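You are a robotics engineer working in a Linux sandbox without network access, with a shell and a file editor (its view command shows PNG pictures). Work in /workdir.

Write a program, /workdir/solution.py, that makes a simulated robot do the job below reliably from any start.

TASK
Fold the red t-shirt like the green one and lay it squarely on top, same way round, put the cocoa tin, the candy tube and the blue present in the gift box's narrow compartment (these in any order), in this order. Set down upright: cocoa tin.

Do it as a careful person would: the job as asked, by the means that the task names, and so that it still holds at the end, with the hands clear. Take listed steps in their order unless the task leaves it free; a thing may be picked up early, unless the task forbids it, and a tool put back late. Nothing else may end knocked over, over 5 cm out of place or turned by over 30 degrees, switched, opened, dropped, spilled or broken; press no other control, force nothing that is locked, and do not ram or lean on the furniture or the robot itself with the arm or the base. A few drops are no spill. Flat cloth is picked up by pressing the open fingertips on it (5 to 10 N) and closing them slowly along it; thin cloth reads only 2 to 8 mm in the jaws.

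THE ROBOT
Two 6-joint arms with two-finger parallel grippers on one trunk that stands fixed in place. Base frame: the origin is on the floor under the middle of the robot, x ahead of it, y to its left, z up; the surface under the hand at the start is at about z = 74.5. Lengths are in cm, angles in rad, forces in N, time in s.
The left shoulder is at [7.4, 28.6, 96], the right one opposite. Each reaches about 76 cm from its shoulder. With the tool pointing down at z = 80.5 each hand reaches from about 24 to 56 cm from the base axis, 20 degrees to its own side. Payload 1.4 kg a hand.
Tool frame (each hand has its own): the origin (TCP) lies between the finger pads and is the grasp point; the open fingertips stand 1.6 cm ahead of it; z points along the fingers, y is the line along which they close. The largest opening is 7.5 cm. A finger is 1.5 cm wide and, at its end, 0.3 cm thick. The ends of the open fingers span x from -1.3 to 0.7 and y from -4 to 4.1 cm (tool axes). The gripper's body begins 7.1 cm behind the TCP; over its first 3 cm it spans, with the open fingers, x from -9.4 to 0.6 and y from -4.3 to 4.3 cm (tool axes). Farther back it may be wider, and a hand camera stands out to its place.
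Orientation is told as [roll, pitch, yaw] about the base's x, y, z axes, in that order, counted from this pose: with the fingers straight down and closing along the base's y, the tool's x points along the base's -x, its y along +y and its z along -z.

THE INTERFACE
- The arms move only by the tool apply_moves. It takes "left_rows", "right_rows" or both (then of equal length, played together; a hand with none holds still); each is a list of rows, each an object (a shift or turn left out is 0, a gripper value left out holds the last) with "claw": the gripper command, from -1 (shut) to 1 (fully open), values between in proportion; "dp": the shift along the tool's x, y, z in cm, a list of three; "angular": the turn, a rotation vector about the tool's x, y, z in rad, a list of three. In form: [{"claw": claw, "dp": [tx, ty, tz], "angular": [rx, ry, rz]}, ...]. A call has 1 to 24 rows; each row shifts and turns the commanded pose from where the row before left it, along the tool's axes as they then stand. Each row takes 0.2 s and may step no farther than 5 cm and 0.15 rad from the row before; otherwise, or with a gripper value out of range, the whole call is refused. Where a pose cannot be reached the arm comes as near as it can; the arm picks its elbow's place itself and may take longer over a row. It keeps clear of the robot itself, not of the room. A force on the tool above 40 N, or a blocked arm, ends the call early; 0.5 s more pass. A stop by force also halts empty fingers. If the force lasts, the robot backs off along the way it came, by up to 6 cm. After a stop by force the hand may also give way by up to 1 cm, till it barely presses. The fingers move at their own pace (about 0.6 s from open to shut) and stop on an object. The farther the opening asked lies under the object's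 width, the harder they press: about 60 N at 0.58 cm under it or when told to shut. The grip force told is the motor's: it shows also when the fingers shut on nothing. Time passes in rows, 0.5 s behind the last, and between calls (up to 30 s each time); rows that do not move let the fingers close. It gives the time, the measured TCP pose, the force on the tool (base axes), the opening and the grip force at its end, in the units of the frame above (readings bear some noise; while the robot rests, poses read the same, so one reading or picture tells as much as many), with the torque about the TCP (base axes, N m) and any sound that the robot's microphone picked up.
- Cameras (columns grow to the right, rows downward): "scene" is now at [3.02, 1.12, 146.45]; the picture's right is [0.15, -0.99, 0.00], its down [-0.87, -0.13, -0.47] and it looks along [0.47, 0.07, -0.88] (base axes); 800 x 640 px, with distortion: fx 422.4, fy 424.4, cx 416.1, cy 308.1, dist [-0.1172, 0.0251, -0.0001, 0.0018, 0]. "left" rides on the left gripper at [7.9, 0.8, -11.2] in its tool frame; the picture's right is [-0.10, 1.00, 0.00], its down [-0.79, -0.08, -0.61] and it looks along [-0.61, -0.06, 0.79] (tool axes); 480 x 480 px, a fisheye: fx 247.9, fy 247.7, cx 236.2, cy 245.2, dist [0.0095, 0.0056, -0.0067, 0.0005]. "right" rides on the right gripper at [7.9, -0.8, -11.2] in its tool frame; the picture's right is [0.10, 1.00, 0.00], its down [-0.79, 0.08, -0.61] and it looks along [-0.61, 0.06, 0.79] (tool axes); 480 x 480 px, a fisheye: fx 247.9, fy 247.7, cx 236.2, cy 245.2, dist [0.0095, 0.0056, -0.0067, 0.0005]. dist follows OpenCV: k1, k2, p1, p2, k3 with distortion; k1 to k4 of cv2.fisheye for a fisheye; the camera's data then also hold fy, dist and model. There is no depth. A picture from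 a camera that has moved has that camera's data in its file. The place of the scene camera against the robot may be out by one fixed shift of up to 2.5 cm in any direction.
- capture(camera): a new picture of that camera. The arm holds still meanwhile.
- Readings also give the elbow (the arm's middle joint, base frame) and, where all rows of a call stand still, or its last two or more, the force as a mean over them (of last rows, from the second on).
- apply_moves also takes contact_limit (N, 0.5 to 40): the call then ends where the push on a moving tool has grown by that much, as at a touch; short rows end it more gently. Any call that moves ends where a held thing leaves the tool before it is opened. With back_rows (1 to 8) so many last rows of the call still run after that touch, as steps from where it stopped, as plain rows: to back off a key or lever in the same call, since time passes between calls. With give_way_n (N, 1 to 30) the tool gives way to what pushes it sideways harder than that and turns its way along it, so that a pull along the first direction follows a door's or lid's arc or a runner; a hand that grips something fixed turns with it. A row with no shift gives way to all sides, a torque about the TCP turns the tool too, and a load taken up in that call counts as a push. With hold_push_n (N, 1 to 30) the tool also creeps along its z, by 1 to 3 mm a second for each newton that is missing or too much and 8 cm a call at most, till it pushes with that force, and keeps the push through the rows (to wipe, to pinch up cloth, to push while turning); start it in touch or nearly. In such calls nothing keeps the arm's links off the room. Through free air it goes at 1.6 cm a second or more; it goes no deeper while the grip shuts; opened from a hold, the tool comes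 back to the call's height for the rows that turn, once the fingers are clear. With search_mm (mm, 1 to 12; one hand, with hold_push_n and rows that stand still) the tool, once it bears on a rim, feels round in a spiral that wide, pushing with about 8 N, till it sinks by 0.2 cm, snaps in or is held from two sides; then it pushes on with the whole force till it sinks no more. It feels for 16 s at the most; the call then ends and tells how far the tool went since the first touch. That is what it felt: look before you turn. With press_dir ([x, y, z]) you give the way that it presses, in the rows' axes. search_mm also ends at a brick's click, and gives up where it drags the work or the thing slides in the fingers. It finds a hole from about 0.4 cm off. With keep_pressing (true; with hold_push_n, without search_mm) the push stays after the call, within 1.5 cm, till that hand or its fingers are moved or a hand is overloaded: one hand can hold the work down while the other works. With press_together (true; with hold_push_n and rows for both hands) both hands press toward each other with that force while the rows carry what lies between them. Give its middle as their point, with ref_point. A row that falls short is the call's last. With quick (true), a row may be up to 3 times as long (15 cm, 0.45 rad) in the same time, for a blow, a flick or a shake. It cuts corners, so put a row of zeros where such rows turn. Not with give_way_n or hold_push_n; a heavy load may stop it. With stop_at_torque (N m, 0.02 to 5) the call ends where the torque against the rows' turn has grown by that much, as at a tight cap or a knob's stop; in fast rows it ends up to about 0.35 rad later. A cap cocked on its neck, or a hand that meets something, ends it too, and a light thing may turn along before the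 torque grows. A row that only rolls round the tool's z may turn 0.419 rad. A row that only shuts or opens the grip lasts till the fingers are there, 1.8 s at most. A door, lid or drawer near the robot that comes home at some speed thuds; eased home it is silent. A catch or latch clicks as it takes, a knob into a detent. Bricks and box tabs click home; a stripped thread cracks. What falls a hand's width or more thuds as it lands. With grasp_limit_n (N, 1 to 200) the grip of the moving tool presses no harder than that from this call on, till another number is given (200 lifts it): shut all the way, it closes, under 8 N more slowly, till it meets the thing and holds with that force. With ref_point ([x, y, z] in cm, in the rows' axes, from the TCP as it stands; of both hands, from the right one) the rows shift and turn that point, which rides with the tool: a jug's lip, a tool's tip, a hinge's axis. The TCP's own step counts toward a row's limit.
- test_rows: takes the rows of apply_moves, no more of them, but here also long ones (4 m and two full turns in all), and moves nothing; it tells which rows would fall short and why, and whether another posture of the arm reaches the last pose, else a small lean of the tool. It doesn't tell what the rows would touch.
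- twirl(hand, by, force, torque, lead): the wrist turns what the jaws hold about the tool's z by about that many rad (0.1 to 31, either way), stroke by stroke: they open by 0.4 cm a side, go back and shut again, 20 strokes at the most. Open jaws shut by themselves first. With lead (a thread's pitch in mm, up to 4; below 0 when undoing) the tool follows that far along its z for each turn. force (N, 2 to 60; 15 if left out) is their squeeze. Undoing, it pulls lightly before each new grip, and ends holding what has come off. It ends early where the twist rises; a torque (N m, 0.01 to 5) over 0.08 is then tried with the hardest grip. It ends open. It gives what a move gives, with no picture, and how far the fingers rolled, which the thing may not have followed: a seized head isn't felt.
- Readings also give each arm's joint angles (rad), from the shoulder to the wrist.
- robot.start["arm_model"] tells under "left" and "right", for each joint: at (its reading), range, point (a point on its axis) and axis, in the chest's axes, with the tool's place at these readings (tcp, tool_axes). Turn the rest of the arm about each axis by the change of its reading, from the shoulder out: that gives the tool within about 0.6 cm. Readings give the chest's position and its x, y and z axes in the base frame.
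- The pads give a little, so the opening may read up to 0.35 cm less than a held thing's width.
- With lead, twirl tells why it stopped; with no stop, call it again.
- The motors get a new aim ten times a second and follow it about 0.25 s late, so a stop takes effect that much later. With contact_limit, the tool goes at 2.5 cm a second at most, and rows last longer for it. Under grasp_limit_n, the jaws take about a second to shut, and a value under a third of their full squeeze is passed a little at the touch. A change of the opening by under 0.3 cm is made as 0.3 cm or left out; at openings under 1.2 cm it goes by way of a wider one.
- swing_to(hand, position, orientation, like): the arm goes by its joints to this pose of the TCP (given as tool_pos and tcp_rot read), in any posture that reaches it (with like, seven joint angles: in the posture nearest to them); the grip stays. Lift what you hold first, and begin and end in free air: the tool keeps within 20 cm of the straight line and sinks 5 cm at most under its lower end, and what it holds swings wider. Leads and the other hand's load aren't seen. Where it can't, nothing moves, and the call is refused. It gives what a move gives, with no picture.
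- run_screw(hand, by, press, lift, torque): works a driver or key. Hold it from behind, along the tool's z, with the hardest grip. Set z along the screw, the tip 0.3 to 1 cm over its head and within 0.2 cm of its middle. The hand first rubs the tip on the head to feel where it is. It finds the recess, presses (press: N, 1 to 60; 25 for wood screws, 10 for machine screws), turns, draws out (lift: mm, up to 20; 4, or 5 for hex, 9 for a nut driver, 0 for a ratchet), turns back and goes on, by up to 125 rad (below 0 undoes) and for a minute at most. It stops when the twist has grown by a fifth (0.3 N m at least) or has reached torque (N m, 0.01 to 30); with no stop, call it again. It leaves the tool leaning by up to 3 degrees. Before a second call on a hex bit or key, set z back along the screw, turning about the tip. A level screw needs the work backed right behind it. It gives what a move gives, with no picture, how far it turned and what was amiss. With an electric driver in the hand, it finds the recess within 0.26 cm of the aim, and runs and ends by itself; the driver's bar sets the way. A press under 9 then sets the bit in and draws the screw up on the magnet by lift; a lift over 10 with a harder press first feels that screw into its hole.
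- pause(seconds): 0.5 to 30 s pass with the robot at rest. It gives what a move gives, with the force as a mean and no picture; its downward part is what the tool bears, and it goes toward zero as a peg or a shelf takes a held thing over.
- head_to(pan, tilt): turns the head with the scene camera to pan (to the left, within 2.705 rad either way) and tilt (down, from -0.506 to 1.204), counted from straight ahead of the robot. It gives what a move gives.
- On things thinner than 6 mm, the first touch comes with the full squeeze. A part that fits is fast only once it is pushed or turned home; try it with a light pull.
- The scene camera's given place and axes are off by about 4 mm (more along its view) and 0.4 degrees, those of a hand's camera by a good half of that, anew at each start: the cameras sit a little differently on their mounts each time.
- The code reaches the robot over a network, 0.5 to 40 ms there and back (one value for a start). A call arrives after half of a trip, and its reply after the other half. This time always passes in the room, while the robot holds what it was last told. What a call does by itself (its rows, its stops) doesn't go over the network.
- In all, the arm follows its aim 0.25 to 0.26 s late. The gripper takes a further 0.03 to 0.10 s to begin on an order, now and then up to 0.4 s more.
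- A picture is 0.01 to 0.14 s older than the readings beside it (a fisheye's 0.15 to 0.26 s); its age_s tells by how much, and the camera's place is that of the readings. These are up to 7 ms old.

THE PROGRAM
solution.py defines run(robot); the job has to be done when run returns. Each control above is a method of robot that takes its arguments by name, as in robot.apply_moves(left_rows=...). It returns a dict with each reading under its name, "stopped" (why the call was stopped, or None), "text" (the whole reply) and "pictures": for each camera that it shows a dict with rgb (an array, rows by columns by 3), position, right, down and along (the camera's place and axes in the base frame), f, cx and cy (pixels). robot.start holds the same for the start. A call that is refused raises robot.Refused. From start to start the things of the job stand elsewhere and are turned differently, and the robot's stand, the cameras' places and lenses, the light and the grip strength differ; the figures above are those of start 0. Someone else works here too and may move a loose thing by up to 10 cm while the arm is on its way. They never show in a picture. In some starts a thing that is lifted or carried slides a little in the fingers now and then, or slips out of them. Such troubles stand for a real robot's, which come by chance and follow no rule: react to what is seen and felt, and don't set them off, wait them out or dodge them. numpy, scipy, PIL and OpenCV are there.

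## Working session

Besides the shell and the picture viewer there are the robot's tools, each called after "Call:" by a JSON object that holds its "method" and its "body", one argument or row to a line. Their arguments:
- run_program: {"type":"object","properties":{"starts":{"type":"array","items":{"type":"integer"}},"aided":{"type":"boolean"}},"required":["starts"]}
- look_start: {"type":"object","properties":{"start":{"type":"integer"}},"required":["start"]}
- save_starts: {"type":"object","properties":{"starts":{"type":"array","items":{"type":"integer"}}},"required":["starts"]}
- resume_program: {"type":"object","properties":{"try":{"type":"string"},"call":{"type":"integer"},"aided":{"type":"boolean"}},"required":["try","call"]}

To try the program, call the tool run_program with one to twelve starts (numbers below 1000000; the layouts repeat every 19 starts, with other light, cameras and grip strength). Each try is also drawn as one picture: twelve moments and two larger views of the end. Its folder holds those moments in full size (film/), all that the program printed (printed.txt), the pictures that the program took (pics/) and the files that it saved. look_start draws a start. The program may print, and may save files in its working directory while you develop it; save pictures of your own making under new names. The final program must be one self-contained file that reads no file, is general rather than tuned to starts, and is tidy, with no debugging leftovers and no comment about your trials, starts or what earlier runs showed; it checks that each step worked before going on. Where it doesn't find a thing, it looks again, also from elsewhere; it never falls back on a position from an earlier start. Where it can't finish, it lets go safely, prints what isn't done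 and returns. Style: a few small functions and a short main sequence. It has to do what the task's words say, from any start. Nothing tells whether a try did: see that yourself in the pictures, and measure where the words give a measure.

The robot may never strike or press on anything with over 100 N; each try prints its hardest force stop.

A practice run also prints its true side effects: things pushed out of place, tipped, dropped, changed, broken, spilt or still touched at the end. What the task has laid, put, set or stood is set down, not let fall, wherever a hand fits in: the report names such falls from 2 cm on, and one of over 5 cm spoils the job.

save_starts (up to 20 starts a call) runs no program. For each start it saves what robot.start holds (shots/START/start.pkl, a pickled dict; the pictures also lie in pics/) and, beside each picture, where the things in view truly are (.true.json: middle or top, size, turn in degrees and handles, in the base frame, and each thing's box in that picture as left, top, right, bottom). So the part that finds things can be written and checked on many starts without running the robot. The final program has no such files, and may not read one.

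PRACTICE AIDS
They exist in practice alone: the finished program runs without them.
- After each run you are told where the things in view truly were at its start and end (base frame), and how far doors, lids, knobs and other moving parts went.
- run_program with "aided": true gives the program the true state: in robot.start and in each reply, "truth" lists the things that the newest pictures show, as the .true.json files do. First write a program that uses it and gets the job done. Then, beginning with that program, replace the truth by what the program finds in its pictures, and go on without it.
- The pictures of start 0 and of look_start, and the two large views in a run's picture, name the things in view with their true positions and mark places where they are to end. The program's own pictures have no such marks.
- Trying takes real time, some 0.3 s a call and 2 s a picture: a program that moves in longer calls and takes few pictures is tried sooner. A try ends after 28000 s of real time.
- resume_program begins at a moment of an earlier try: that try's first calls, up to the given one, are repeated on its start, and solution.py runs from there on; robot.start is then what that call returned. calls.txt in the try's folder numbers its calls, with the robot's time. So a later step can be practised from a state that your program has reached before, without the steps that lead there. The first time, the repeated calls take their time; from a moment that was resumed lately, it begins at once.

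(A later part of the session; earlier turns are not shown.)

```bash
cd /workdir && cat p2_see.py dev.py main1.py main5.py
```

```text
# ---------------------------------------------------------------- seeing

def mirrored(half):
    half = np.array(half, float)
    return np.vstack([half, half[::-1] * [1, -1]])


SHIRT = mirrored([(0, 16.65), (26.2, 16.65), (25, 20.5), (34, 26), (41.1, 14.3), (44.1, 6.8), (45.1, 5.4), (43.6, 2.4)])
PILE = mirrored([(-11.3, 3), (-10.5, 8.15), (1.2, 8.75), (8.8, 8.95), (9.9, 6), (10.8, 4.9), (9.6, 2.2)])
BOX = mirrored([(-18, 12.5), (18, 12.5)])
HEAD_POSES = (.15, 1.05), (-.2, 1.), (.45, 1.1)


def disc(size):
    return cv2.getStructuringElement(cv2.MORPH_ELLIPSE, (size, size))


def closed(mask, size):
    return cv2.morphologyEx(mask.astype(np.uint8), cv2.MORPH_CLOSE, disc(size)) > 0


def opened(mask, size=3):
    return cv2.morphologyEx(mask.astype(np.uint8), cv2.MORPH_OPEN, np.ones((size, size))) > 0


def grown(mask, size):
    return cv2.dilate(mask.astype(np.uint8), np.ones((size, size))) > 0


def largest(mask):
    n, labels, stats, _ = cv2.connectedComponentsWithStats(opened(mask).astype(np.uint8))
    return labels == 1 + stats[1:, 4].argmax() if n > 1 else labels > 0


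def core(mask):
    """The inner part of a mask's convex hull."""
    hull = np.zeros(mask.shape, np.uint8)
    if mask.any():
        cv2.fillConvexPoly(hull, cv2.convexHull(cv2.findNonZero(mask.astype(np.uint8))), 1)
    return cv2.erode(hull, disc(41)) > 0


def hit(eye, rays, z):
    """Where the rays meet the level z."""
    return eye[:2] + rays[:, :2] * ((z - eye[2]) / np.minimum(rays[:, 2], -1e-3))[:, None]


def outside(points, polygon):
    """The signed distance of points from a polygon."""
    edges = np.roll(polygon, -1, 0) - polygon
    d = points[:, None] - polygon
    off = d - np.clip((d * edges).sum(-1) / ((edges * edges).sum(-1) + 1e-9), 0, 1)[..., None] * edges
    crossing = ((d[..., 1] < 0) != (d[..., 1] < edges[:, 1])) & (d[..., 0] < d[..., 1] * edges[:, 0] / (edges[:, 1] + 1e-9))
    return np.linalg.norm(off, axis=-1).min(1) * np.where(crossing.sum(1) % 2, -1, 1)


def thinned(rows, count=150):
    return rows[::max(1, len(rows) // count)]


def robust_fit(misses, first, spreads, scales=(2, .8, .3)):
    """The values near 'first' (by their spreads) that make most misses small, and the share that is."""
    x = first = np.array(first, float)
    for scale in scales:
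        def cost(x):
            m = misses(x)
            return np.r_[np.sign(m) * np.sqrt(np.log1p((m / scale) ** 2) * 60 / len(m)), (x - first) / spreads]
        x = least_squares(cost, x, x_scale=spreads, ftol=1e-4).x
    return x, np.mean(np.abs(misses(x)) < .6)


class View:
    """A picture, its camera, and where it shows which colours."""

    def __init__(self, picture, shift=0.):
        self.eye = np.array(picture['position'], float) + shift
        self.axes = np.array([picture['right'], picture['down'], picture['along']], float).T
        self.K = np.array([[picture['f'], 0, picture['cx']], [0, picture['fy'], picture['cy']], [0, 0, 1.]])
        self.dist = np.array(picture['dist'], float)
        self.lens = cv2.fisheye if picture['model'] == 'fisheye' else cv2
        self.colour = np.log(cv2.GaussianBlur(np.array(picture['rgb'], np.float32), (0, 0), .7) + 6)
        r, g, b = self.colour.transpose(2, 0, 1)
        rg, gb, light = r - g, g - b, np.exp(r)
        table = (np.hypot(rg - .62, gb - .87) < .17) & (light > 70)
        if table.sum() > 3000:
            rg, gb = rg + .62 - np.median(rg[table]), gb + .87 - np.median(gb[table])
        self.warmth = rg + gb
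        self.red = (rg - gb > .28) & (rg > .75)
        self.green = (rg < .2) & (gb - rg > .5)
        self.wood = (self.warmth > 1.02) & (rg > .35) & (light > 50) & ~self.red
        self.pale = (self.warmth < 1.02) & (light > 75) & ~self.green
        self.bare = np.hypot(rg - .65, gb - .9) < .2
        self.gold = (gb > 1.22) & (rg > .45)
        self.brown = ((rg > np.clip(gb - .02, .76, .86)) & (gb > .68) | (rg > .6) & (rg > gb) & (light < 85)) & ~self.gold
        self.blue = (self.warmth < .8) & grown(opened((self.warmth < .4) & (rg < .17), 2), 5)
        self.white = (self.warmth < 1.25) & (light > 80) & ~self.green
        ridges = cv2.morphologyEx(g, cv2.MORPH_TOPHAT, disc(11))
        self.stripes = (rg - gb > .03) & (rg > .5) & ((gb < .75) & (light > 65) | grown((ridges > .3) & (self.warmth < 1.5), 7))
        self.lines = (ridges > .09) & (self.warmth < 1.15) & (light > 80) & ~grown(self.stripes | self.blue, 11)
        rows, cols = np.indices(r.shape)
        self.free = np.pad(np.ones(np.subtract(r.shape, 6), bool), 3)
        self.free &= (np.hypot(cols - self.K[0, 2], rows - self.K[1, 2]) < 255) | (self.lens is cv2)

    def hide_hand(self, arm):
        """Leaves out the hand that carries this camera."""
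        tips = self.pixels([arm.at + arm.axes @ [0, s * (arm.width / 2 + .8), .6] for s in (-1, 1)])
        rows, cols = np.indices(self.free.shape)
        below = rows - tips[:, 1].min() + 4
        flare = np.minimum(below, 110)
        self.free &= (below < 0) | (cols < tips[0, 0] - flare) | (cols > tips[1, 0] + flare)
        return self

    def rays(self, pixels):
        if not len(pixels):
            return np.zeros((0, 3))
        xy = self.lens.undistortPoints(np.array(pixels, float).reshape(-1, 1, 2), self.K, self.dist)[:, 0]
        return np.c_[xy, np.ones(len(xy))] @ self.axes.T

    def pixels(self, points):
        local = (np.reshape(points, (-1, 1, 3)) - self.eye) @ self.axes
        return self.lens.projectPoints(local, np.zeros(3), np.zeros(3), self.K, self.dist)[0][:, 0]

    def border(self, mask, beside=None):
        """The rays to the outer border of a mask; with 'beside', only where that colour adjoins."""
        contours = cv2.findContours(mask.astype(np.uint8), cv2.RETR_EXTERNAL, cv2.CHAIN_APPROX_NONE)[0]
        px = np.vstack([np.zeros((0, 2), int)] + [c[:, 0] for c in contours if len(c) > 40])
        valid = self.free if beside is None else self.free & grown(opened(beside), 5)
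        px = px[valid[px[:, 1], px[:, 0]]]
        inward = np.dstack(np.gradient(cv2.GaussianBlur(mask.astype(np.float32), (0, 0), 1.5))[::-1])[px[:, 1], px[:, 0]]
        return self.rays(px - .5 * inward / (np.linalg.norm(inward, axis=1, keepdims=True) + 1e-6))

    def rims(self):
        """The rays to thin, pale lines such as the tops of the box's walls."""
        return self.rays(np.argwhere(self.lines & self.free)[:, ::-1])

    def outline(self, mask, z, beside=None):
        return hit(self.eye, self.border(mask, beside), z)


def place(points, polygon, guess=None, least=.6):
    """The frame in which the polygon fits these points best; it has to fit the least share of them."""
    if len(points) < 40:
        raise Trouble('a shirt is not to be seen')
    points = thinned(points)
    middle = polygon.mean(0)
    guesses = [guess] if guess else [Frame(points.mean(0) - Frame((0, 0), a)(*middle), a) for a in rad([-25, 0, 25])]

    def frame(x):
        return Frame(x[:2] - Frame((0, 0), x[2])(*middle), x[2])

    fits = [robust_fit(lambda x: outside(frame(x).local(points), polygon), [*g(*middle), g.yaw], [8, 8, .4]) for g in guesses]
    x, share = max(fits, key=lambda fit: fit[1])
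    say('place', fr(frame(x)), round(share, 2))
    if share < least:
        raise Trouble('a shirt does not lie as it should')
    return frame(x)


class Eyes:
    """The cameras. The scene camera's place is corrected by what the pictures show."""

    def __init__(self, rig):
        self.rig, self.shift, self.head = rig, np.zeros(3), None

    def picture(self, camera):
        self.rig.read(self.rig.robot.pause(seconds=.5))
        return self.rig.robot.capture(camera=camera)['pictures'][camera]

    def scenes(self):
        """Views of the table with the arms out of the way, each with the head turned differently."""
        self.rig.park()
        for head in HEAD_POSES:
            if head != self.head:
                self.rig.robot.head_to(pan=head[0], tilt=head[1])
                self.head = head
            yield View(self.picture('scene'), self.shift)

    def look(self, find):
        """What find(view) gives for the first view in which it has no trouble."""
        for view in self.scenes():
            try:
                return find(view)
            except Trouble as trouble:
                last = trouble
        raise last

    def hand(self, arm):
        return View(self.picture(arm.side))

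    def level(self, view, outlines):
        """Corrects the scene camera's height so that outlines (rays, frame, polygon, z) have their true size."""
        def misses(x):
            return np.concatenate([
                outside(Frame(frame.o + x[3 * i + 1:3 * i + 3], frame.yaw + x[3 * i + 3]).local(
                    hit(view.eye + x[0] * UP, thinned(rays), z)), polygon)
                for i, (rays, frame, polygon, z) in enumerate(outlines)])
        x, _ = robust_fit(misses, np.zeros(1 + 3 * len(outlines)), [3] + [5, 5, .2] * len(outlines), (.8, .3))
        self.shift[2] += x[0]
        view.eye[2] += x[0]

    def offset(self, arm, polygon, z, doubt=1.5):
        """How far the red outline lies from this polygon, seen from the hand and at its fingertips."""
        view = self.hand(arm).hide_hand(arm)
        fix = fix_hand(arm, view, view.border(opened(view.red), view.wood), lambda points: outside(points, polygon), z, doubt)
        if not fix:
            raise Trouble('the red shirt is no longer where it was')
        return -fix[0][:2]

    def corner(self, arm, upper):
        """The u of the half-folded shirt's near end and the v of its right side there, seen from the hand."""
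        view = self.hand(arm)
        u, v = upper.local(view.outline(largest(view.red), TABLE + 1.5)).T
        near = np.sort(np.r_[u[np.abs(v) < 6], np.full(6, 99)])[5]
        side = np.sort(v[np.abs(u - near - 3) < 2])
        if abs(near - 21) > 6 or len(side) < 10:
            raise Trouble('the red shirt is no longer where it was')
        say('corner', near.round(1), side[2].round(1))
        return near, side[2]

    def error(self, arm, pile):
        """How far the hand is from where it reads, seen against the green shirt."""
        view = self.hand(arm).hide_hand(arm)
        green = largest(view.green)
        rays = view.border(green, (view.pale | view.wood) & ~core(green))
        fix = fix_hand(arm, view, rays, lambda points: outside(pile.local(points), PILE), PILE_TOP - .3, 1.5)
        if not fix:
            raise Trouble('the green shirt is no longer where it was')
        return fix[0]

    def near_end(self, arm, error, box, pile):
        """The least u at which the red shirt touches the pile, seen from a hand with that error."""
        view = self.hand(arm).hide_hand(arm)
        fix = fix_hand(arm, view, view.rims(), lambda points: off_rims(box.local(points + error[:2])), RIM, .7, .35)
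        shift, turn = fix or (np.zeros(3), np.eye(3))
        eye = arm.at + xyz(error, 0) + shift + turn @ (view.eye - arm.at)
        u, v = pile.local(hit(eye, view.border(largest(view.red)) @ turn.T, PILE_TOP + 1)).T
        u = np.sort(u[(np.abs(u) < 16) & (np.abs(v) < 14)])
        if len(u) < 40:
            raise Trouble('the red shirt does not hang over the green one')
        return u[5]


def fix_hand(arm, view, rays, distances, z, doubt, least=.5):
    """The shift and turn of the hand from its reading by which its rays meet the level z at distance zero."""
    points = hit(view.eye, rays, z)
    rays = thinned(rays[(np.linalg.norm(points - arm.at[:2], axis=1) < 22) & (np.abs(distances(points)) < 2 + 2 * doubt)], 200)
    if len(rays) < 30:
        return None
    weights = np.minimum(1, 2 * (rays[:, 2] / np.linalg.norm(rays, axis=1)) ** 2) ** .7

    def misses(x):
        turn = turned(x[3:])
        return weights * distances(hit(arm.at + x[:3] + turn @ (view.eye - arm.at), rays @ turn.T, z))

    x, share = robust_fit(misses, np.zeros(6), [doubt, doubt, .5, .06, .06, .04 * doubt])
    say('fix', arm.side, x[:3].round(1), np.degrees(x[3:]).round(), round(share, 2), len(rays))
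    return (x[:3], turned(x[3:])) if share > least else None


def off_rims(points):
    """The signed distance of points in the box's frame from the nearest of its walls' tops."""
    u, v = points.T
    off = np.array([np.abs(u) - 17.6, u - 8.8, np.abs(v) - 12.2])
    return np.where((off[0] > 1) | (off[2] > 1), np.maximum(off[0], off[2]), off[np.abs(off).argmin(0), np.arange(len(u))])


def table_edge(view):
    """The y at which the table ends on the right, just before the wall."""
    ys = np.arange(-60, -36, .25)
    px = view.pixels([(x, y, TABLE) for y in ys for x in range(40, 76, 2)]).astype(int)
    px = np.clip(px, 0, np.array(view.free.shape[::-1]) - 1)
    warmth = np.median(view.warmth[px[:, 1], px[:, 0]].reshape(len(ys), -1), 1)
    return ys[np.argmax(warmth > warmth.max() - .27)]


def find_box(view, guess):
    """The box's frame, by the tops of its walls."""
    points = hit(view.eye, view.rims(), RIM)
    points = thinned(points[outside(guess.local(points), BOX) < 11], 300)
    fits = [robust_fit(lambda x: off_rims(Frame(x[:2], x[2]).local(points)), [*guess(u, v), guess.yaw], [8, 8, .4], (1.5, .4))
            for u, v in ((0, 0), (6, 0), (-6, 0), (0, 6), (0, -6)) if len(points) > 50]
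    x, share = max(fits, key=lambda fit: fit[1], default=(None, 0))
    if share < .35:
        raise Trouble('the box is not to be seen')
    say('box', x.round(2), round(share, 2))
    return Frame(x[:2], x[2])


def find_pile(view):
    """The frames of the box and of the green shirt in it."""
    pile = place(view.outline(largest(view.green), PILE_EDGE), PILE)
    return find_box(view, pile.shifted(4.9 * pile.u)), pile


def survey(eyes, view):
    """Finds the scene camera's height and the wall. Gives the box."""
    red, rim = view.border(largest(view.red), view.wood), view.border(opened(view.pale), view.wood)
    box = find_pile(view)[0]
    rim = rim[np.abs(outside(box.local(hit(view.eye, rim, RIM)), BOX)) < 1.2]
    eyes.level(view, [(red, place(hit(view.eye, red, CLOTH), SHIRT, least=.3), SHIRT, CLOTH), (rim, box, BOX, RIM)])
    eyes.rig.wall = table_edge(view) - 1
    say('survey', eyes.rig.wall, eyes.shift.round(1))
    return box

def say(*a):
    with open('log.txt', 'a') as f:
        print(*a, file=f)

_read = Rig.read
def _r(self, reply):
    self.last = reply
    return _read(self, reply)
Rig.read = _r

def log(rig, name, arms=None):
    say('%-7s t=%.0f' % (name, rig.last['t']), ' | '.join('%s %s d%s a%s F%s w %.2f' % (
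        a.side[0], a.at.round(1), (a.p - a.at).round(1), np.degrees(angles_of(a.axes)).round(), a.force.round(0), a.width) for a in arms or rig.arms))

def truth(r, name):
    return next((t for t in r.get('truth', []) if t['name'].startswith(name)), None)

def shirt_frame(r):
    c = np.array(truth(r, 'red')['own_corners'])[:, :2]
    return Frame((c[0] + c[1]) / 2, heading(c[1] - c[0]) - np.pi / 2)

def true_frame(r, name):
    b = truth(r, name)
    return Frame(b['centre'], rad(b['yaw'] + 90))

def fr(F):
    return '(%.1f %.1f %.0f°)' % (*F.o, np.degrees(F.yaw))

def snap(rig, *cams):
    rig.robot.pause(seconds=.5)
    for c in cams:
        r = rig.robot.capture(camera=c)
    return r

def tell(rig, F, name=''):
    t = truth(rig.last, 'red') or truth(rig.robot.pause(seconds=.5), 'red')
    if F is None:
        F = true_frame(rig.last if truth(rig.last, 'folded green') else rig.robot.start, 'folded green')
    if t:
        say('TRUE', name, 'corners', F.local(np.array(t['corners'])).round(1).tolist(), 'own', F.local(np.array(t['own_corners'])).round(1).tolist(), 'neck', F.local(np.array(t['neck'])).round(1), 'top', t['top_z'])

STOP = False


import pickle
def dump(rig, name, facts, *cams):
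    rig.read(rig.robot.pause(seconds=.5))
    pics = {c: rig.robot.capture(camera=c)['pictures'][c] for c in cams}
    rig.read(rig.robot.pause(seconds=.5))
    t = truth(rig.last, 'red')
    G = true_frame(rig.robot.start, 'folded green')
    with open('dump.pkl', 'ab') as f:
        pickle.dump(dict(name=name, facts=facts, pics=pics, truth=rig.last.get('truth'), G=(G.o, G.yaw), arms=[(a.at, a.axes, a.p, a.width, a.force) for a in rig.arms]), f)
    log(rig, name); tell(rig, G, name)
    c = G.local(np.array(t['corners']))
    return c[np.argsort((np.arctan2(c[:, 1], c[:, 0]) - np.pi / 2) % (2 * np.pi))]


# ---------------------------------------------------------------- the job

def retried(step, rig, eyes, *facts):
    """Runs a step of the folding; after trouble it lets go and begins that step anew, with a fresh look."""
    for _ in range(2):
        try:
            return step(rig, eyes, *facts)
        except Trouble as trouble:
            log(rig, 'RETRY'); say(trouble)
            rig.let_go()
    return step(rig, eyes, *facts)


def run(robot):
    rig = Rig(robot)
    eyes = Eyes(rig)
    G = true_frame(robot.start, 'folded green'); say('true', fr(shirt_frame(robot.start)), fr(true_frame(robot.start, 'flat gift')), fr(G))
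    undone = ['the red t-shirt', 'the gifts']
    try:
        eyes.look(lambda view: survey(eyes, view))
        upper = retried(half_fold, rig, eyes)
        upper = retried(side_fold, rig, eyes, upper)
        pile = retried(lay, rig, eyes, upper)
        pat(rig, pile)
        off, box = eyes.look(lambda view: (check_shirt(view, pile), find_box(view, pile.shifted(4.9 * pile.u))))
        rig.read(robot.pause(seconds=.5)); tell(rig, None, 'END')
        undone = [f'the red t-shirt (an edge is {off:.1f} cm off)'] * int(off > 2.5) + ['the gifts']
        undone[-1:] = pack_all(rig, eyes, box)
    except (Trouble, robot.Refused) as trouble:
        log(rig, 'TROUBLE'); say(trouble)
        print('Stopped:', trouble)
        rig.let_go()
    print('Not done: ' + ', '.join(undone) if undone else 'Done.')


# ---------------------------------------------------------------- the job

def retried(step, rig, eyes, *facts):
    """Runs a step of the folding; after trouble it lets go and begins that step anew, with a fresh look."""
    for _ in range(2):
        try:
            return step(rig, eyes, *facts)
        except Trouble as trouble:
            log(rig, 'RETRY'); say(trouble)
            rig.let_go()
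    return step(rig, eyes, *facts)


def run(robot):
    rig = Rig(robot)
    eyes = Eyes(rig)
    G = true_frame(robot.start, 'folded green'); say('true', fr(shirt_frame(robot.start)), fr(true_frame(robot.start, 'flat gift')), fr(G))
    undone = ['the red t-shirt', 'the gifts']
    try:
        eyes.look(lambda view: survey(eyes, view))
        upper = retried(half_fold, rig, eyes)
        upper = retried(side_fold, rig, eyes, upper)
        pile = retried(lay, rig, eyes, upper)
        pat(rig, pile)
        off, box = eyes.look(lambda view: (check_shirt(view, pile), find_box(view, pile.shifted(4.9 * pile.u))))
        rig.read(robot.pause(seconds=.5)); tell(rig, None, 'END')
        undone = [f'the red t-shirt (an edge is {off:.1f} cm off)'] * int(off > 2.5) + ['the gifts']
    except (Trouble, robot.Refused) as trouble:
        log(rig, 'TROUBLE'); say(trouble)
        print('Stopped:', trouble)
        rig.let_go()
    print('Not done: ' + ', '.join(undone) if undone else 'Done.')
```

```bash
cd /workdir && cat p4_items.py
```

```text
# ---------------------------------------------------------------- the gifts

COMPARTMENT, SLOTS = 13.25, (6.1, -.8, -7.6)
STACK_TOP = 81.
FINGER = np.array([[.7, .3, 0], [-1.3, .3, 0], [.6, .9, -3], [-4, .9, -3], [.6, 1.8, -7], [-8, 1.8, -7]])


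class Gift:
    """A gift's size, its colours (body, top), and how it was last seen."""

    def __init__(self, name, width, height, sides, colours):
        self.name, self.width, self.height, self.colours = name, width, height, colours
        self.grip, self.opening = .77 * height, min(width + 2.6, 7.5)
        self.steady = .5 * np.arctan2(width, height)
        self.round = sides > 4
        self.radius = width / 2 / (1 if self.round else np.sqrt(.5))
        self.ring = self.radius * unit((np.arange(sides) + .5) * 2 * np.pi / sides).T
        self.middle, self.yaw, self.lying, self.failed = None, 0., False, []

    @property
    def axis(self):
        return xyz(unit(self.yaw), 0) if self.lying else UP

    def rings(self, middle, yaw, lying):
        """The rims of its foot, of its lid's lower edge and of its top."""
        points = [xyz(p, z) for z in (-self.height / 2, self.height / 2 - .9, self.height / 2) for p in self.ring]
        return middle + Rotation.from_euler('yz', [lying * np.pi / 2, yaw]).apply(points)

    def block(self):
        """The gift as an obstacle: frame, half sizes, rounding and top."""
        if self.lying or not self.round:
            half = (self.height if self.lying else self.width) / 2, self.width / 2
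            return Frame(self.middle, self.yaw), half, 0, self.middle[2] + self.width / 2
        return Frame(self.middle, 0), (0, 0), self.radius, self.middle[2] + self.height / 2


def make_gifts():
    return [Gift('cocoa tin', 4.6, 6., 16, ('brown', 'gold')),
            Gift('candy tube', 3.6, 7.5, 16, ('stripes', 'white')),
            Gift('blue present', 4.2, 3.6, 4, ('blue', 'blue'))]


def votes_for(view, gift):
    """Where the picture speaks for (1) or against (-1) the gift's body and its top, and where to start looking."""
    cloth = grown(opened(view.red & ~view.brown & ~grown(view.white, 3), 9), 9)
    body, top = (getattr(view, colour) & view.free & ~cloth for colour in gift.colours)
    seeds = opened(body | top & view.gold, 2)
    size = 7 if view.lens is cv2 else 17
    body = closed(opened(body, 2), size)
    against = view.free & (view.bare | view.pale & ~top) & ~closed(seeds, 2 * size)
    return [own * 1. - (against & ~own) for own in (body, top)], grown(seeds, size)


def likeness(view, votes, rings):
    """The votes within a gift's outline in the picture, the outline's area, and the contrast across it."""
    foot, neck, top = view.pixels(rings).reshape(3, -1, 2).astype(np.float32)
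    outline = cv2.convexHull(np.vstack([foot, top]))[:, 0]
    (x0, y0), (x1, y1) = np.clip([outline.min(0), outline.max(0) + 2], 0, view.free.shape[::-1]).astype(int)
    if x1 <= x0 or y1 <= y0:
        return 0, 1, 0
    parts = [(1, np.vstack([foot, neck])), (2, np.vstack([neck, top]))]
    lid, axis = rings[-len(top):].mean(0), rings[-1] - rings[len(top) - 1]
    labels = np.zeros((y1 - y0, x1 - x0), np.uint8)
    for label, points in parts if (view.eye - lid) @ axis > 0 else parts[::-1]:
        cv2.fillConvexPoly(labels, cv2.convexHull((16 * (points - [x0, y0])).astype(np.int32)), label, shift=4)
    sides = np.roll(outline, -1, 0) - outline
    lengths = np.linalg.norm(sides, axis=1) + 1e-6
    points = outline[:, None] + sides[:, None] * np.linspace(.05, .95, 10)[:, None]
    across = (sides[:, ::-1] * [1.3, -1.3] / lengths[:, None])[:, None]
    inner, outer = (cv2.remap(view.colour, (points + s * across).astype(np.float32), None, cv2.INTER_LINEAR) for s in (-1, 1))
    contrast = np.tanh(np.linalg.norm(inner - outer, axis=2) / .45).mean(1) @ lengths / lengths.sum()
    return sum(vote[y0:y1, x0:x1][labels == k + 1].sum() for k, vote in enumerate(votes)), cv2.contourArea(outline) + 1, contrast


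def fit_outline(view, votes, rings_at, first, steps, doubts):
    """The values near the first for which rings_at(values) suit the picture best: score, share of votes, values."""
    x = first = np.array(first, float)
    area = likeness(view, votes, rings_at(x))[1]

    def score(x):
        votes_in, _, contrast = likeness(view, votes, rings_at(x))
        return votes_in / area + contrast * (scale < .4) - .02 * np.sum(((x - first) / doubts) ** 2)

    for scale in (1, .5, .3, .15, .07):
        best = score(x)
        for _ in range(6):
            before = best
            for step in scale * np.vstack([steps, np.negative(steps)]):
                if (value := score(x + step)) > best:
                    x, best = x + step, value
            if best == before:
                break
    votes_in, final, contrast = likeness(view, votes, rings_at(x))
    return best * area + (final - area) * contrast, votes_in / final, x


def find_gift(view, gift, wall):
    """Looks for the gift in the picture and notes how it stands. Tells whether it is there."""
    votes, seeds = votes_for(view, gift)
    _, _, stats, centres = cv2.connectedComponentsWithStats(seeds.astype(np.uint8))
    fits = []
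    for k in 1 + np.argsort(-stats[1:, 4])[:6]:
        spot = hit(view.eye, view.rays([centres[k]]), TABLE + 2.5)[0]
        area = (gift.width * view.K[0, 0] / np.linalg.norm(xyz(spot, TABLE + 2.5) - view.eye)) ** 2
        if not (15 < spot[0] < 77 and wall - 1 < spot[1] < 30 and .3 < stats[k, 4] / area < 7):
            continue
        poses = [(False, 0)] + [(True, yaw) for yaw in rad([0, 90, 180, 270])] if gift.round else [(False, 0), (False, .8)]
        for lying, yaw in poses:
            z = TABLE + (gift.width if lying else gift.height) / 2
            sight = xyz(spot, z) - view.eye
            steps = [[1, 0, 0, 0], [0, 1, 0, 0], [*1.5 * sight / np.linalg.norm(sight), 0], [0, 0, 0, .4]]
            score, share, x = fit_outline(view, votes, lambda x: gift.rings(x[:3], x[3], lying), [*spot, z, yaw],
                                          steps[:3 if gift.round and not lying else 4], [9, 9, .2, 9])
            rings = gift.rings(x[:3], x[3], lying)
            own, wide = (likeness(view, [votes[0] > 0] * 2, x[:3] + scale * (rings - x[:3]))[0] for scale in (1.15, 2))
            fits.append((score / area - .1 * lying - 3 * (wide - own) / (own + 1), share, x[:3], x[3], lying))
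    fits.sort(key=lambda fit: -fit[0])
    say('find', gift.name, *['%.2f %.2f %s %d %d;' % (a, q, b.round(1), np.degrees(c), d) for a, q, b, c, d in fits[:2]])
    if not fits or fits[0][0] < 1.4 or fits[0][1] < .2:
        return False
    gift.middle, gift.yaw, gift.lying = fits[0][2:]
    return True


def refind_gift(view, gift):
    """Corrects the gift's place by a hand camera's picture. Tells whether it is still about there."""
    axes = Rotation.align_vectors([gift.middle - view.eye], [UP])[0].as_matrix()
    _, share, x = fit_outline(view, votes_for(view, gift)[0], lambda x: gift.rings(gift.middle + axes @ x[:3], gift.yaw + x[3], gift.lying),
                              np.zeros(4), np.diag([1, 1, .8, .2])[:3 if gift.round and not gift.lying else 4], [2, 2, .8, .3])
    say('refind', gift.name, round(share, 2), (axes @ x[:3]).round(1), np.degrees(x[3]).round())
    if share < .3 or np.linalg.norm(x[:3]) > 3:
        return False
    gift.middle, gift.yaw = gift.middle + axes @ x[:3], gift.yaw + x[3]
    return True


def in_hand(view, arm, gift, held):
    """The gift's rims in the tool's axes as the hand's camera shows them, for it may slide between the pads."""
    def slid(x):
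        return (held - [0, 0, -1.2]) @ turned([0, x[2], 0]).T + [x[0], x[3], x[1] - 1.2]

    _, share, x = fit_outline(view, votes_for(view, gift)[0], lambda x: arm.at + slid(x) @ arm.axes.T, np.zeros(4),
                              np.vstack([np.diag([.8, .8, .15, .3]), [-.6, .8, 0, 0], [-.4, 0, .15, 0]]), [1.2, 1.2, .2, .25])
    say('in hand', round(share, 2), x.round(2))
    return slid(x) if share > .3 else held


def box_blocks(box):
    """The box's walls and the shirts in it as obstacles."""
    walls = [(17.8, 0, .3, 12.5), (8.8, 0, .3, 12.5), (-17.8, 0, .3, 12.5), (0, 12.3, 18, .3), (0, -12.3, 18, .3)]
    return ([(Frame(box(u, v), box.yaw), half, 0, RIM) for u, v, *half in walls]
            + [(Frame(box(-4.9, 0), box.yaw), (11.5, 10), 0, STACK_TOP)])


def distance(points, radii, blocks):
    """The least distance of balls from the blocks."""
    return min((beyond(np.c_[beyond(np.abs(frame.local(points)) - half) - rounding, points[:, 2] - top]) - radii).min()
               for frame, half, rounding, top in blocks)


def clearance(rig, p, angles, gap, blocks):
    """How clear of everything (cm) the right hand is in this pose."""
    R = tool(angles)
    fingers = np.vstack([FINGER + [0, gap / 2, 0], (FINGER + [0, gap / 2, 0]) * [1, -1, 1]])
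    points = np.vstack([p + fingers @ R.T, shape('right', p, R)[0][BODY]])
    clear = distance(points, np.r_[np.full(len(fingers), -.5), RADII[BODY]], blocks)
    platform = beyond(np.c_[points[:len(fingers), 0] - 17, points[:len(fingers), 2] - 87]).min()
    return min(clear, 2 * platform, 2 - 2 * rig.lacks({rig.R: (p, R)}, TABLE - .5).max())


def grasp_point(gift, middle, angles, axis=UP):
    """Where the fingertips are when they hold the gift."""
    return middle + (gift.grip - gift.height / 2) * axis + tool(angles) @ [.5, 0, 1.1]


def leeway(rig, p, angles, gap, blocks):
    """The least clearance on the way to that pose along the fingers."""
    return min(clearance(rig, p - back * tool(angles)[:, 2], angles, gap, blocks) for back in (0, 4, 8))


def takes(rig, gift, blocks):
    """The ways to take the gift: merit, the hand's angles, and the hand's tilt once the gift is upright."""
    outward = heading(gift.middle[:2] - BASE['right'])
    period = np.pi if gift.lying else np.pi / 2
    yaws = rad(np.arange(-100, 101, 10)) if gift.round and not gift.lying else (gift.yaw - outward) % period - np.arange(-1, 3) * period
    return [(leeway(rig, grasp_point(gift, gift.middle, angles, gift.axis), angles, gift.opening, blocks) - .3 * abs(yaw)
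             - sum(np.linalg.norm(angles - tried) < .3 for tried in gift.failed),
             angles, tilt + gift.lying * np.pi / 2 * np.cos(angles[0] - gift.yaw))
            for yaw in yaws if abs(yaw) < 2 for tilt in rad(np.arange(-55 * gift.lying, 51, 5)) for angles in [np.array([outward + yaw, tilt, 0])]]


def puts(rig, gift, blocks, spot, yaws, tilts):
    """The ways to stand the gift on the spot: merit, the hand's angles, and the spot."""
    middle = spot + gift.height / 2 * UP
    return [(leeway(rig, grasp_point(gift, middle, angles), angles, gift.width + 1.6, blocks), angles, spot)
            for yaw in yaws for tilt in tilts for angles in [np.array([yaw, tilt, 0])]]


def pairing(gift, starts, ends):
    """The best take and put that leave the gift about upright: merit, angles, angles and spot."""
    return max(((min(a, b) + .1 * max(a, b) - .5 * abs(put[1]) - .7 * abs(put[1] - tilt) / gift.steady, take, put, spot)
                for a, take, tilt in starts for b, put, spot in ends if abs(put[1] - tilt) <= gift.steady),
               key=lambda plan: plan[0], default=(-99, None, None, None))


def free_slot(gift, blocks, box):
    """The gift's spot in the compartment. The tall gifts fill it from the far side, so that none passes over another."""
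    spots = [box(COMPARTMENT, v, BOX_FLOOR) for v in (SLOTS if gift.round else SLOTS[::-1])]
    return max(spots, key=lambda spot: min(distance(spot[None], gift.width / 2, blocks), 1))


def plan_gift(rig, gift, blocks, box):
    """The best move of the gift into its slot or else to a place from where it can be taken there."""
    starts = takes(rig, gift, blocks)
    ends = [(merit - abs(put[0] - box.yaw), put, spot) for merit, put, spot in
            puts(rig, gift, blocks, free_slot(gift, blocks, box), box.yaw + rad([-10, 0, 10, 20, 30]), rad(np.arange(0, 51, 5)))]
    plan = pairing(gift, starts, ends)
    best, put, _ = max(ends, key=lambda end: end[0])
    if plan[0] > min(best, 1.5) - 1.2:
        return plan
    tilt = max(starts, key=lambda start: start[0] - .5 * abs(start[2] - put[1]))[2]
    ends = []
    for spot in (np.array([x, y, TABLE]) for x in range(32, 57, 4) for y in np.arange(rig.wall + 6, 15, 3)):
        if distance(spot[None], gift.radius + 2.5, blocks) > 0 and abs(box.local(spot)[1]) > 12:
            yaws = heading(spot[:2] - BASE['right']) + rad([-30, 0, 30] if tilt >= 0 else [-90, -60, 60, 90])
            again = max(puts(rig, gift, blocks, spot, yaws if tilt >= 0 else yaws[:1] + np.pi / 2, [put[1]]), key=lambda end: end[0])
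            ends += [(min(merit, again[0]) - .01 * np.linalg.norm(spot - gift.middle), angles, spot) for merit, angles, _ in
                     puts(rig, gift, blocks, spot, [again[1][0]] if tilt >= 0 else yaws, [tilt])]
    detour = pairing(gift, starts, ends)
    return (detour[0] - 1,) + detour[1:] if detour[0] > plan[0] + .7 else plan


def carry_height(held, stops, blocks):
    """By how much the stops (point, angles) must rise for the hand and the points it holds to pass over everything."""
    poses = [(p + (q - p) * t, tool(a + (b - a) * t)) for (p, a), (q, b) in zip(stops, stops[1:]) for t in np.linspace(0, 1, 9)]
    points = np.vstack([np.vstack([p + held @ R.T, shape('right', p, R)[0]]) for p, R in poses])
    radii = np.tile(np.r_[np.zeros(len(held)), RADII], len(poses))
    sag = np.tile(np.r_[np.full(len(held), 2.5), np.full(len(RADII), 1.)], len(poses))
    return next((rise for rise in range(5, 14) if distance(points + (rise - sag)[:, None] * UP, radii, blocks) > 1.6), 14)


def take_gift(rig, eyes, gift, take):
    """Grips the gift where the hand's camera shows it. Gives its rims in the tool's axes."""
    R = rig.R

    def before(back):
        return grasp_point(gift, gift.middle, take, gift.axis) - back * tool(take)[:, 2]

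    high = max(before(8)[2], 90)
    rig.travel({R: (xyz(R.p, max(R.p[2], high)), R.angles)}, {R: (xyz(before(8), high), take)}, {R: (before(8), take)}, gap=gift.opening)
    for back in (4, 0):
        if not refind_gift(eyes.hand(R), gift):
            raise Trouble(f'the {gift.name} is no longer where it was')
        if gift.lying or not gift.round:
            take[0] += (gift.yaw - take[0] + np.pi / 4) % (np.pi / 2) - np.pi / 4
        rig.travel({R: (before(back) + R.p - R.at, take)}, step=1.5, floor=TABLE - 2, weights=(3, 3, 3))
        rig.settle({R: before(back)}, 1)
    rig.jaws([R], 0., grasp_limit_n=20)
    log(rig, 'grip', [R]); say('   want', before(0).round(1))
    if abs(R.width - gift.width) > .7:
        raise Trouble('missed the ' + gift.name)
    return (gift.rings(gift.middle, gift.yaw, gift.lying) - R.at) @ R.axes


def resting(gift, held, axes, spot):
    """Where the fingertips are when the gift that they hold in these axes rests on the spot."""
    rims = held @ axes.T
    return spot - xyz(rims[:2 * len(gift.ring)].mean(0), rims[:, 2].min())


def leaning(gift, held, axes, yaw):
    """By how much (rad) the top of the gift that is held in these axes leans toward the yaw."""
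    return np.arcsin(np.clip((axes @ (held[-1] - held[len(gift.ring) - 1]))[:2] @ unit(yaw) / gift.height, -1, 1))


def set_down(rig, eyes, gift, held, spot, box):
    """Lowers the gift on the spot, by what the hand's camera shows of it and of the box."""
    R = rig.R
    hover = R.p, R.angles
    for tries_left in (2, 1, 0):
        view = eyes.hand(R)
        held = in_hand(view, R, gift, held)
        fix = in_compartment(box, spot) and fix_hand(R, view, view.rims(), lambda points: off_rims(box.local(points)), RIM, 1.)
        shift, turn = fix or (np.zeros(3), np.eye(3))
        lean = leaning(gift, held, turn @ R.axes, R.angles[0])
        if abs(lean) > .7 * gift.steady:
            rig.travel({R: (R.p, R.angles + [0, lean - np.clip(lean, -.5 * gift.steady, .5 * gift.steady), 0])}, weights=(3, 3, 3))
        for height in (3.6, 1.2):
            goal = resting(gift, held, turn @ R.axes, spot) - shift + height * UP
            rig.shift({R: goal - R.at}, step=1.)
            rig.settle({R: goal})
        log(rig, 'low %d' % np.degrees(lean), [R]); say('   want', goal.round(1))
        if R.at[2] < goal[2] + .8:
            rig.shift({R: xyz([0, 0], goal[2] - 2.2 - R.at[2])}, step=.6)
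            log(rig, 'set', [R])
            lean = leaning(gift, in_hand(eyes.hand(R), R, gift, held), turn @ R.axes, R.angles[0])
            say('   lean', np.degrees(lean).round())
            if abs(lean) < 1.25 * gift.steady or not tries_left:
                return
        say('RETRY set')
        rig.travel({R: hover}, step=2)
    raise Trouble(f'the {gift.name} does not go down')


def move_gift(rig, eyes, gift, plan, blocks, box):
    R = rig.R
    _, take, put, spot = plan
    say('plan', gift.name, round(plan[0], 1), np.degrees(take[:2]).round(), np.degrees(put[:2]).round(), box.local(spot).round(1))
    held = take_gift(rig, eyes, gift, take)
    stops = [(R.p, take), (resting(gift, held, tool(put), spot), put)]
    if in_compartment(box, spot):
        beside = xyz(box.v * (np.clip(box.local(R.p)[1], -16, 16) - box.local(spot)[1]), 0)
        stops.insert(1, (stops[1][0] + beside, (take + 2 * put) / 3))
    rise = carry_height(held, stops, blocks)
    say('   rise', rise)
    way = [{R: (p + rise * UP, angles)} for p, angles in stops]
    try:
        rig.travel(*way, step=2.2, weights=(1, 3, 3))
        set_down(rig, eyes, gift, held, spot, box)
    except Trouble as trouble:
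        log(rig, 'TROUBLE', [R]); say(trouble)
        if R.width > gift.width - 1 and 'left the tool' not in str(trouble):
            rig.travel({R: (xyz(R.p, way[-1][R][0][2]), R.angles)}, way[0], {R: stops[0]}, step=2)
        raise
    finally:
        rig.move({R: [(None, None, gift.width + 1.8)]}, rows=3)
        rig.shift({R: -5 * R.R[:, 2] + 2 * UP}, step=2)
    gift.middle = spot + gift.height / 2 * UP


def in_compartment(box, point):
    return np.all(np.abs(box.local(point) - [COMPARTMENT, 0]) < [4.2, 12])


def find_gifts(rig, eyes, gifts):
    """The gifts that are to be seen; the right hand's camera helps to look for those that the head's misses."""
    def views():
        yield from eyes.scenes()
        for x, y in (34, -30), (44, -32), (46, -14):
            rig.travel({rig.R: ((x, y, 98), [0, 0, 0])})
            yield eyes.hand(rig.R).hide_hand(rig.R)

    seen = []
    for view in views():
        seen += [gift for gift in gifts if gift not in seen and find_gift(view, gift, rig.wall)]
        if len(seen) == len(gifts):
            break
    return seen


def pack_all(rig, eyes, box):
    """Moves gifts until a look shows them all in the compartment, the tin upright. Gives the names of those that are not."""
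    gifts = make_gifts()
    rig.spare[0] = .12
    for moves_left in range(12, -1, -1):
        seen = find_gifts(rig, eyes, gifts)
        loose = [gift for gift in seen if not in_compartment(box, gift.middle) or gift.lying and gift is gifts[0]]
        blocks = {gift: box_blocks(box) + [other.block() for other in seen if other is not gift] for gift in loose}
        plans = {gift: plan_gift(rig, gift, blocks[gift], box) for gift in loose}
        gift = max(loose, key=lambda gift: plans[gift][0], default=None)
        if not gift or plans[gift][0] < -3.5 or not moves_left:
            return [gift.name for gift in gifts if gift in loose or gift not in seen]
        try:
            move_gift(rig, eyes, gift, plans[gift], blocks[gift], box)
        except Trouble as trouble:
            log(rig, 'RETRY', [rig.R]); say(trouble); snap(rig, 'right')
            gift.failed.append(plans[gift][1])
            rig.jaws([rig.R], gift.opening)
```

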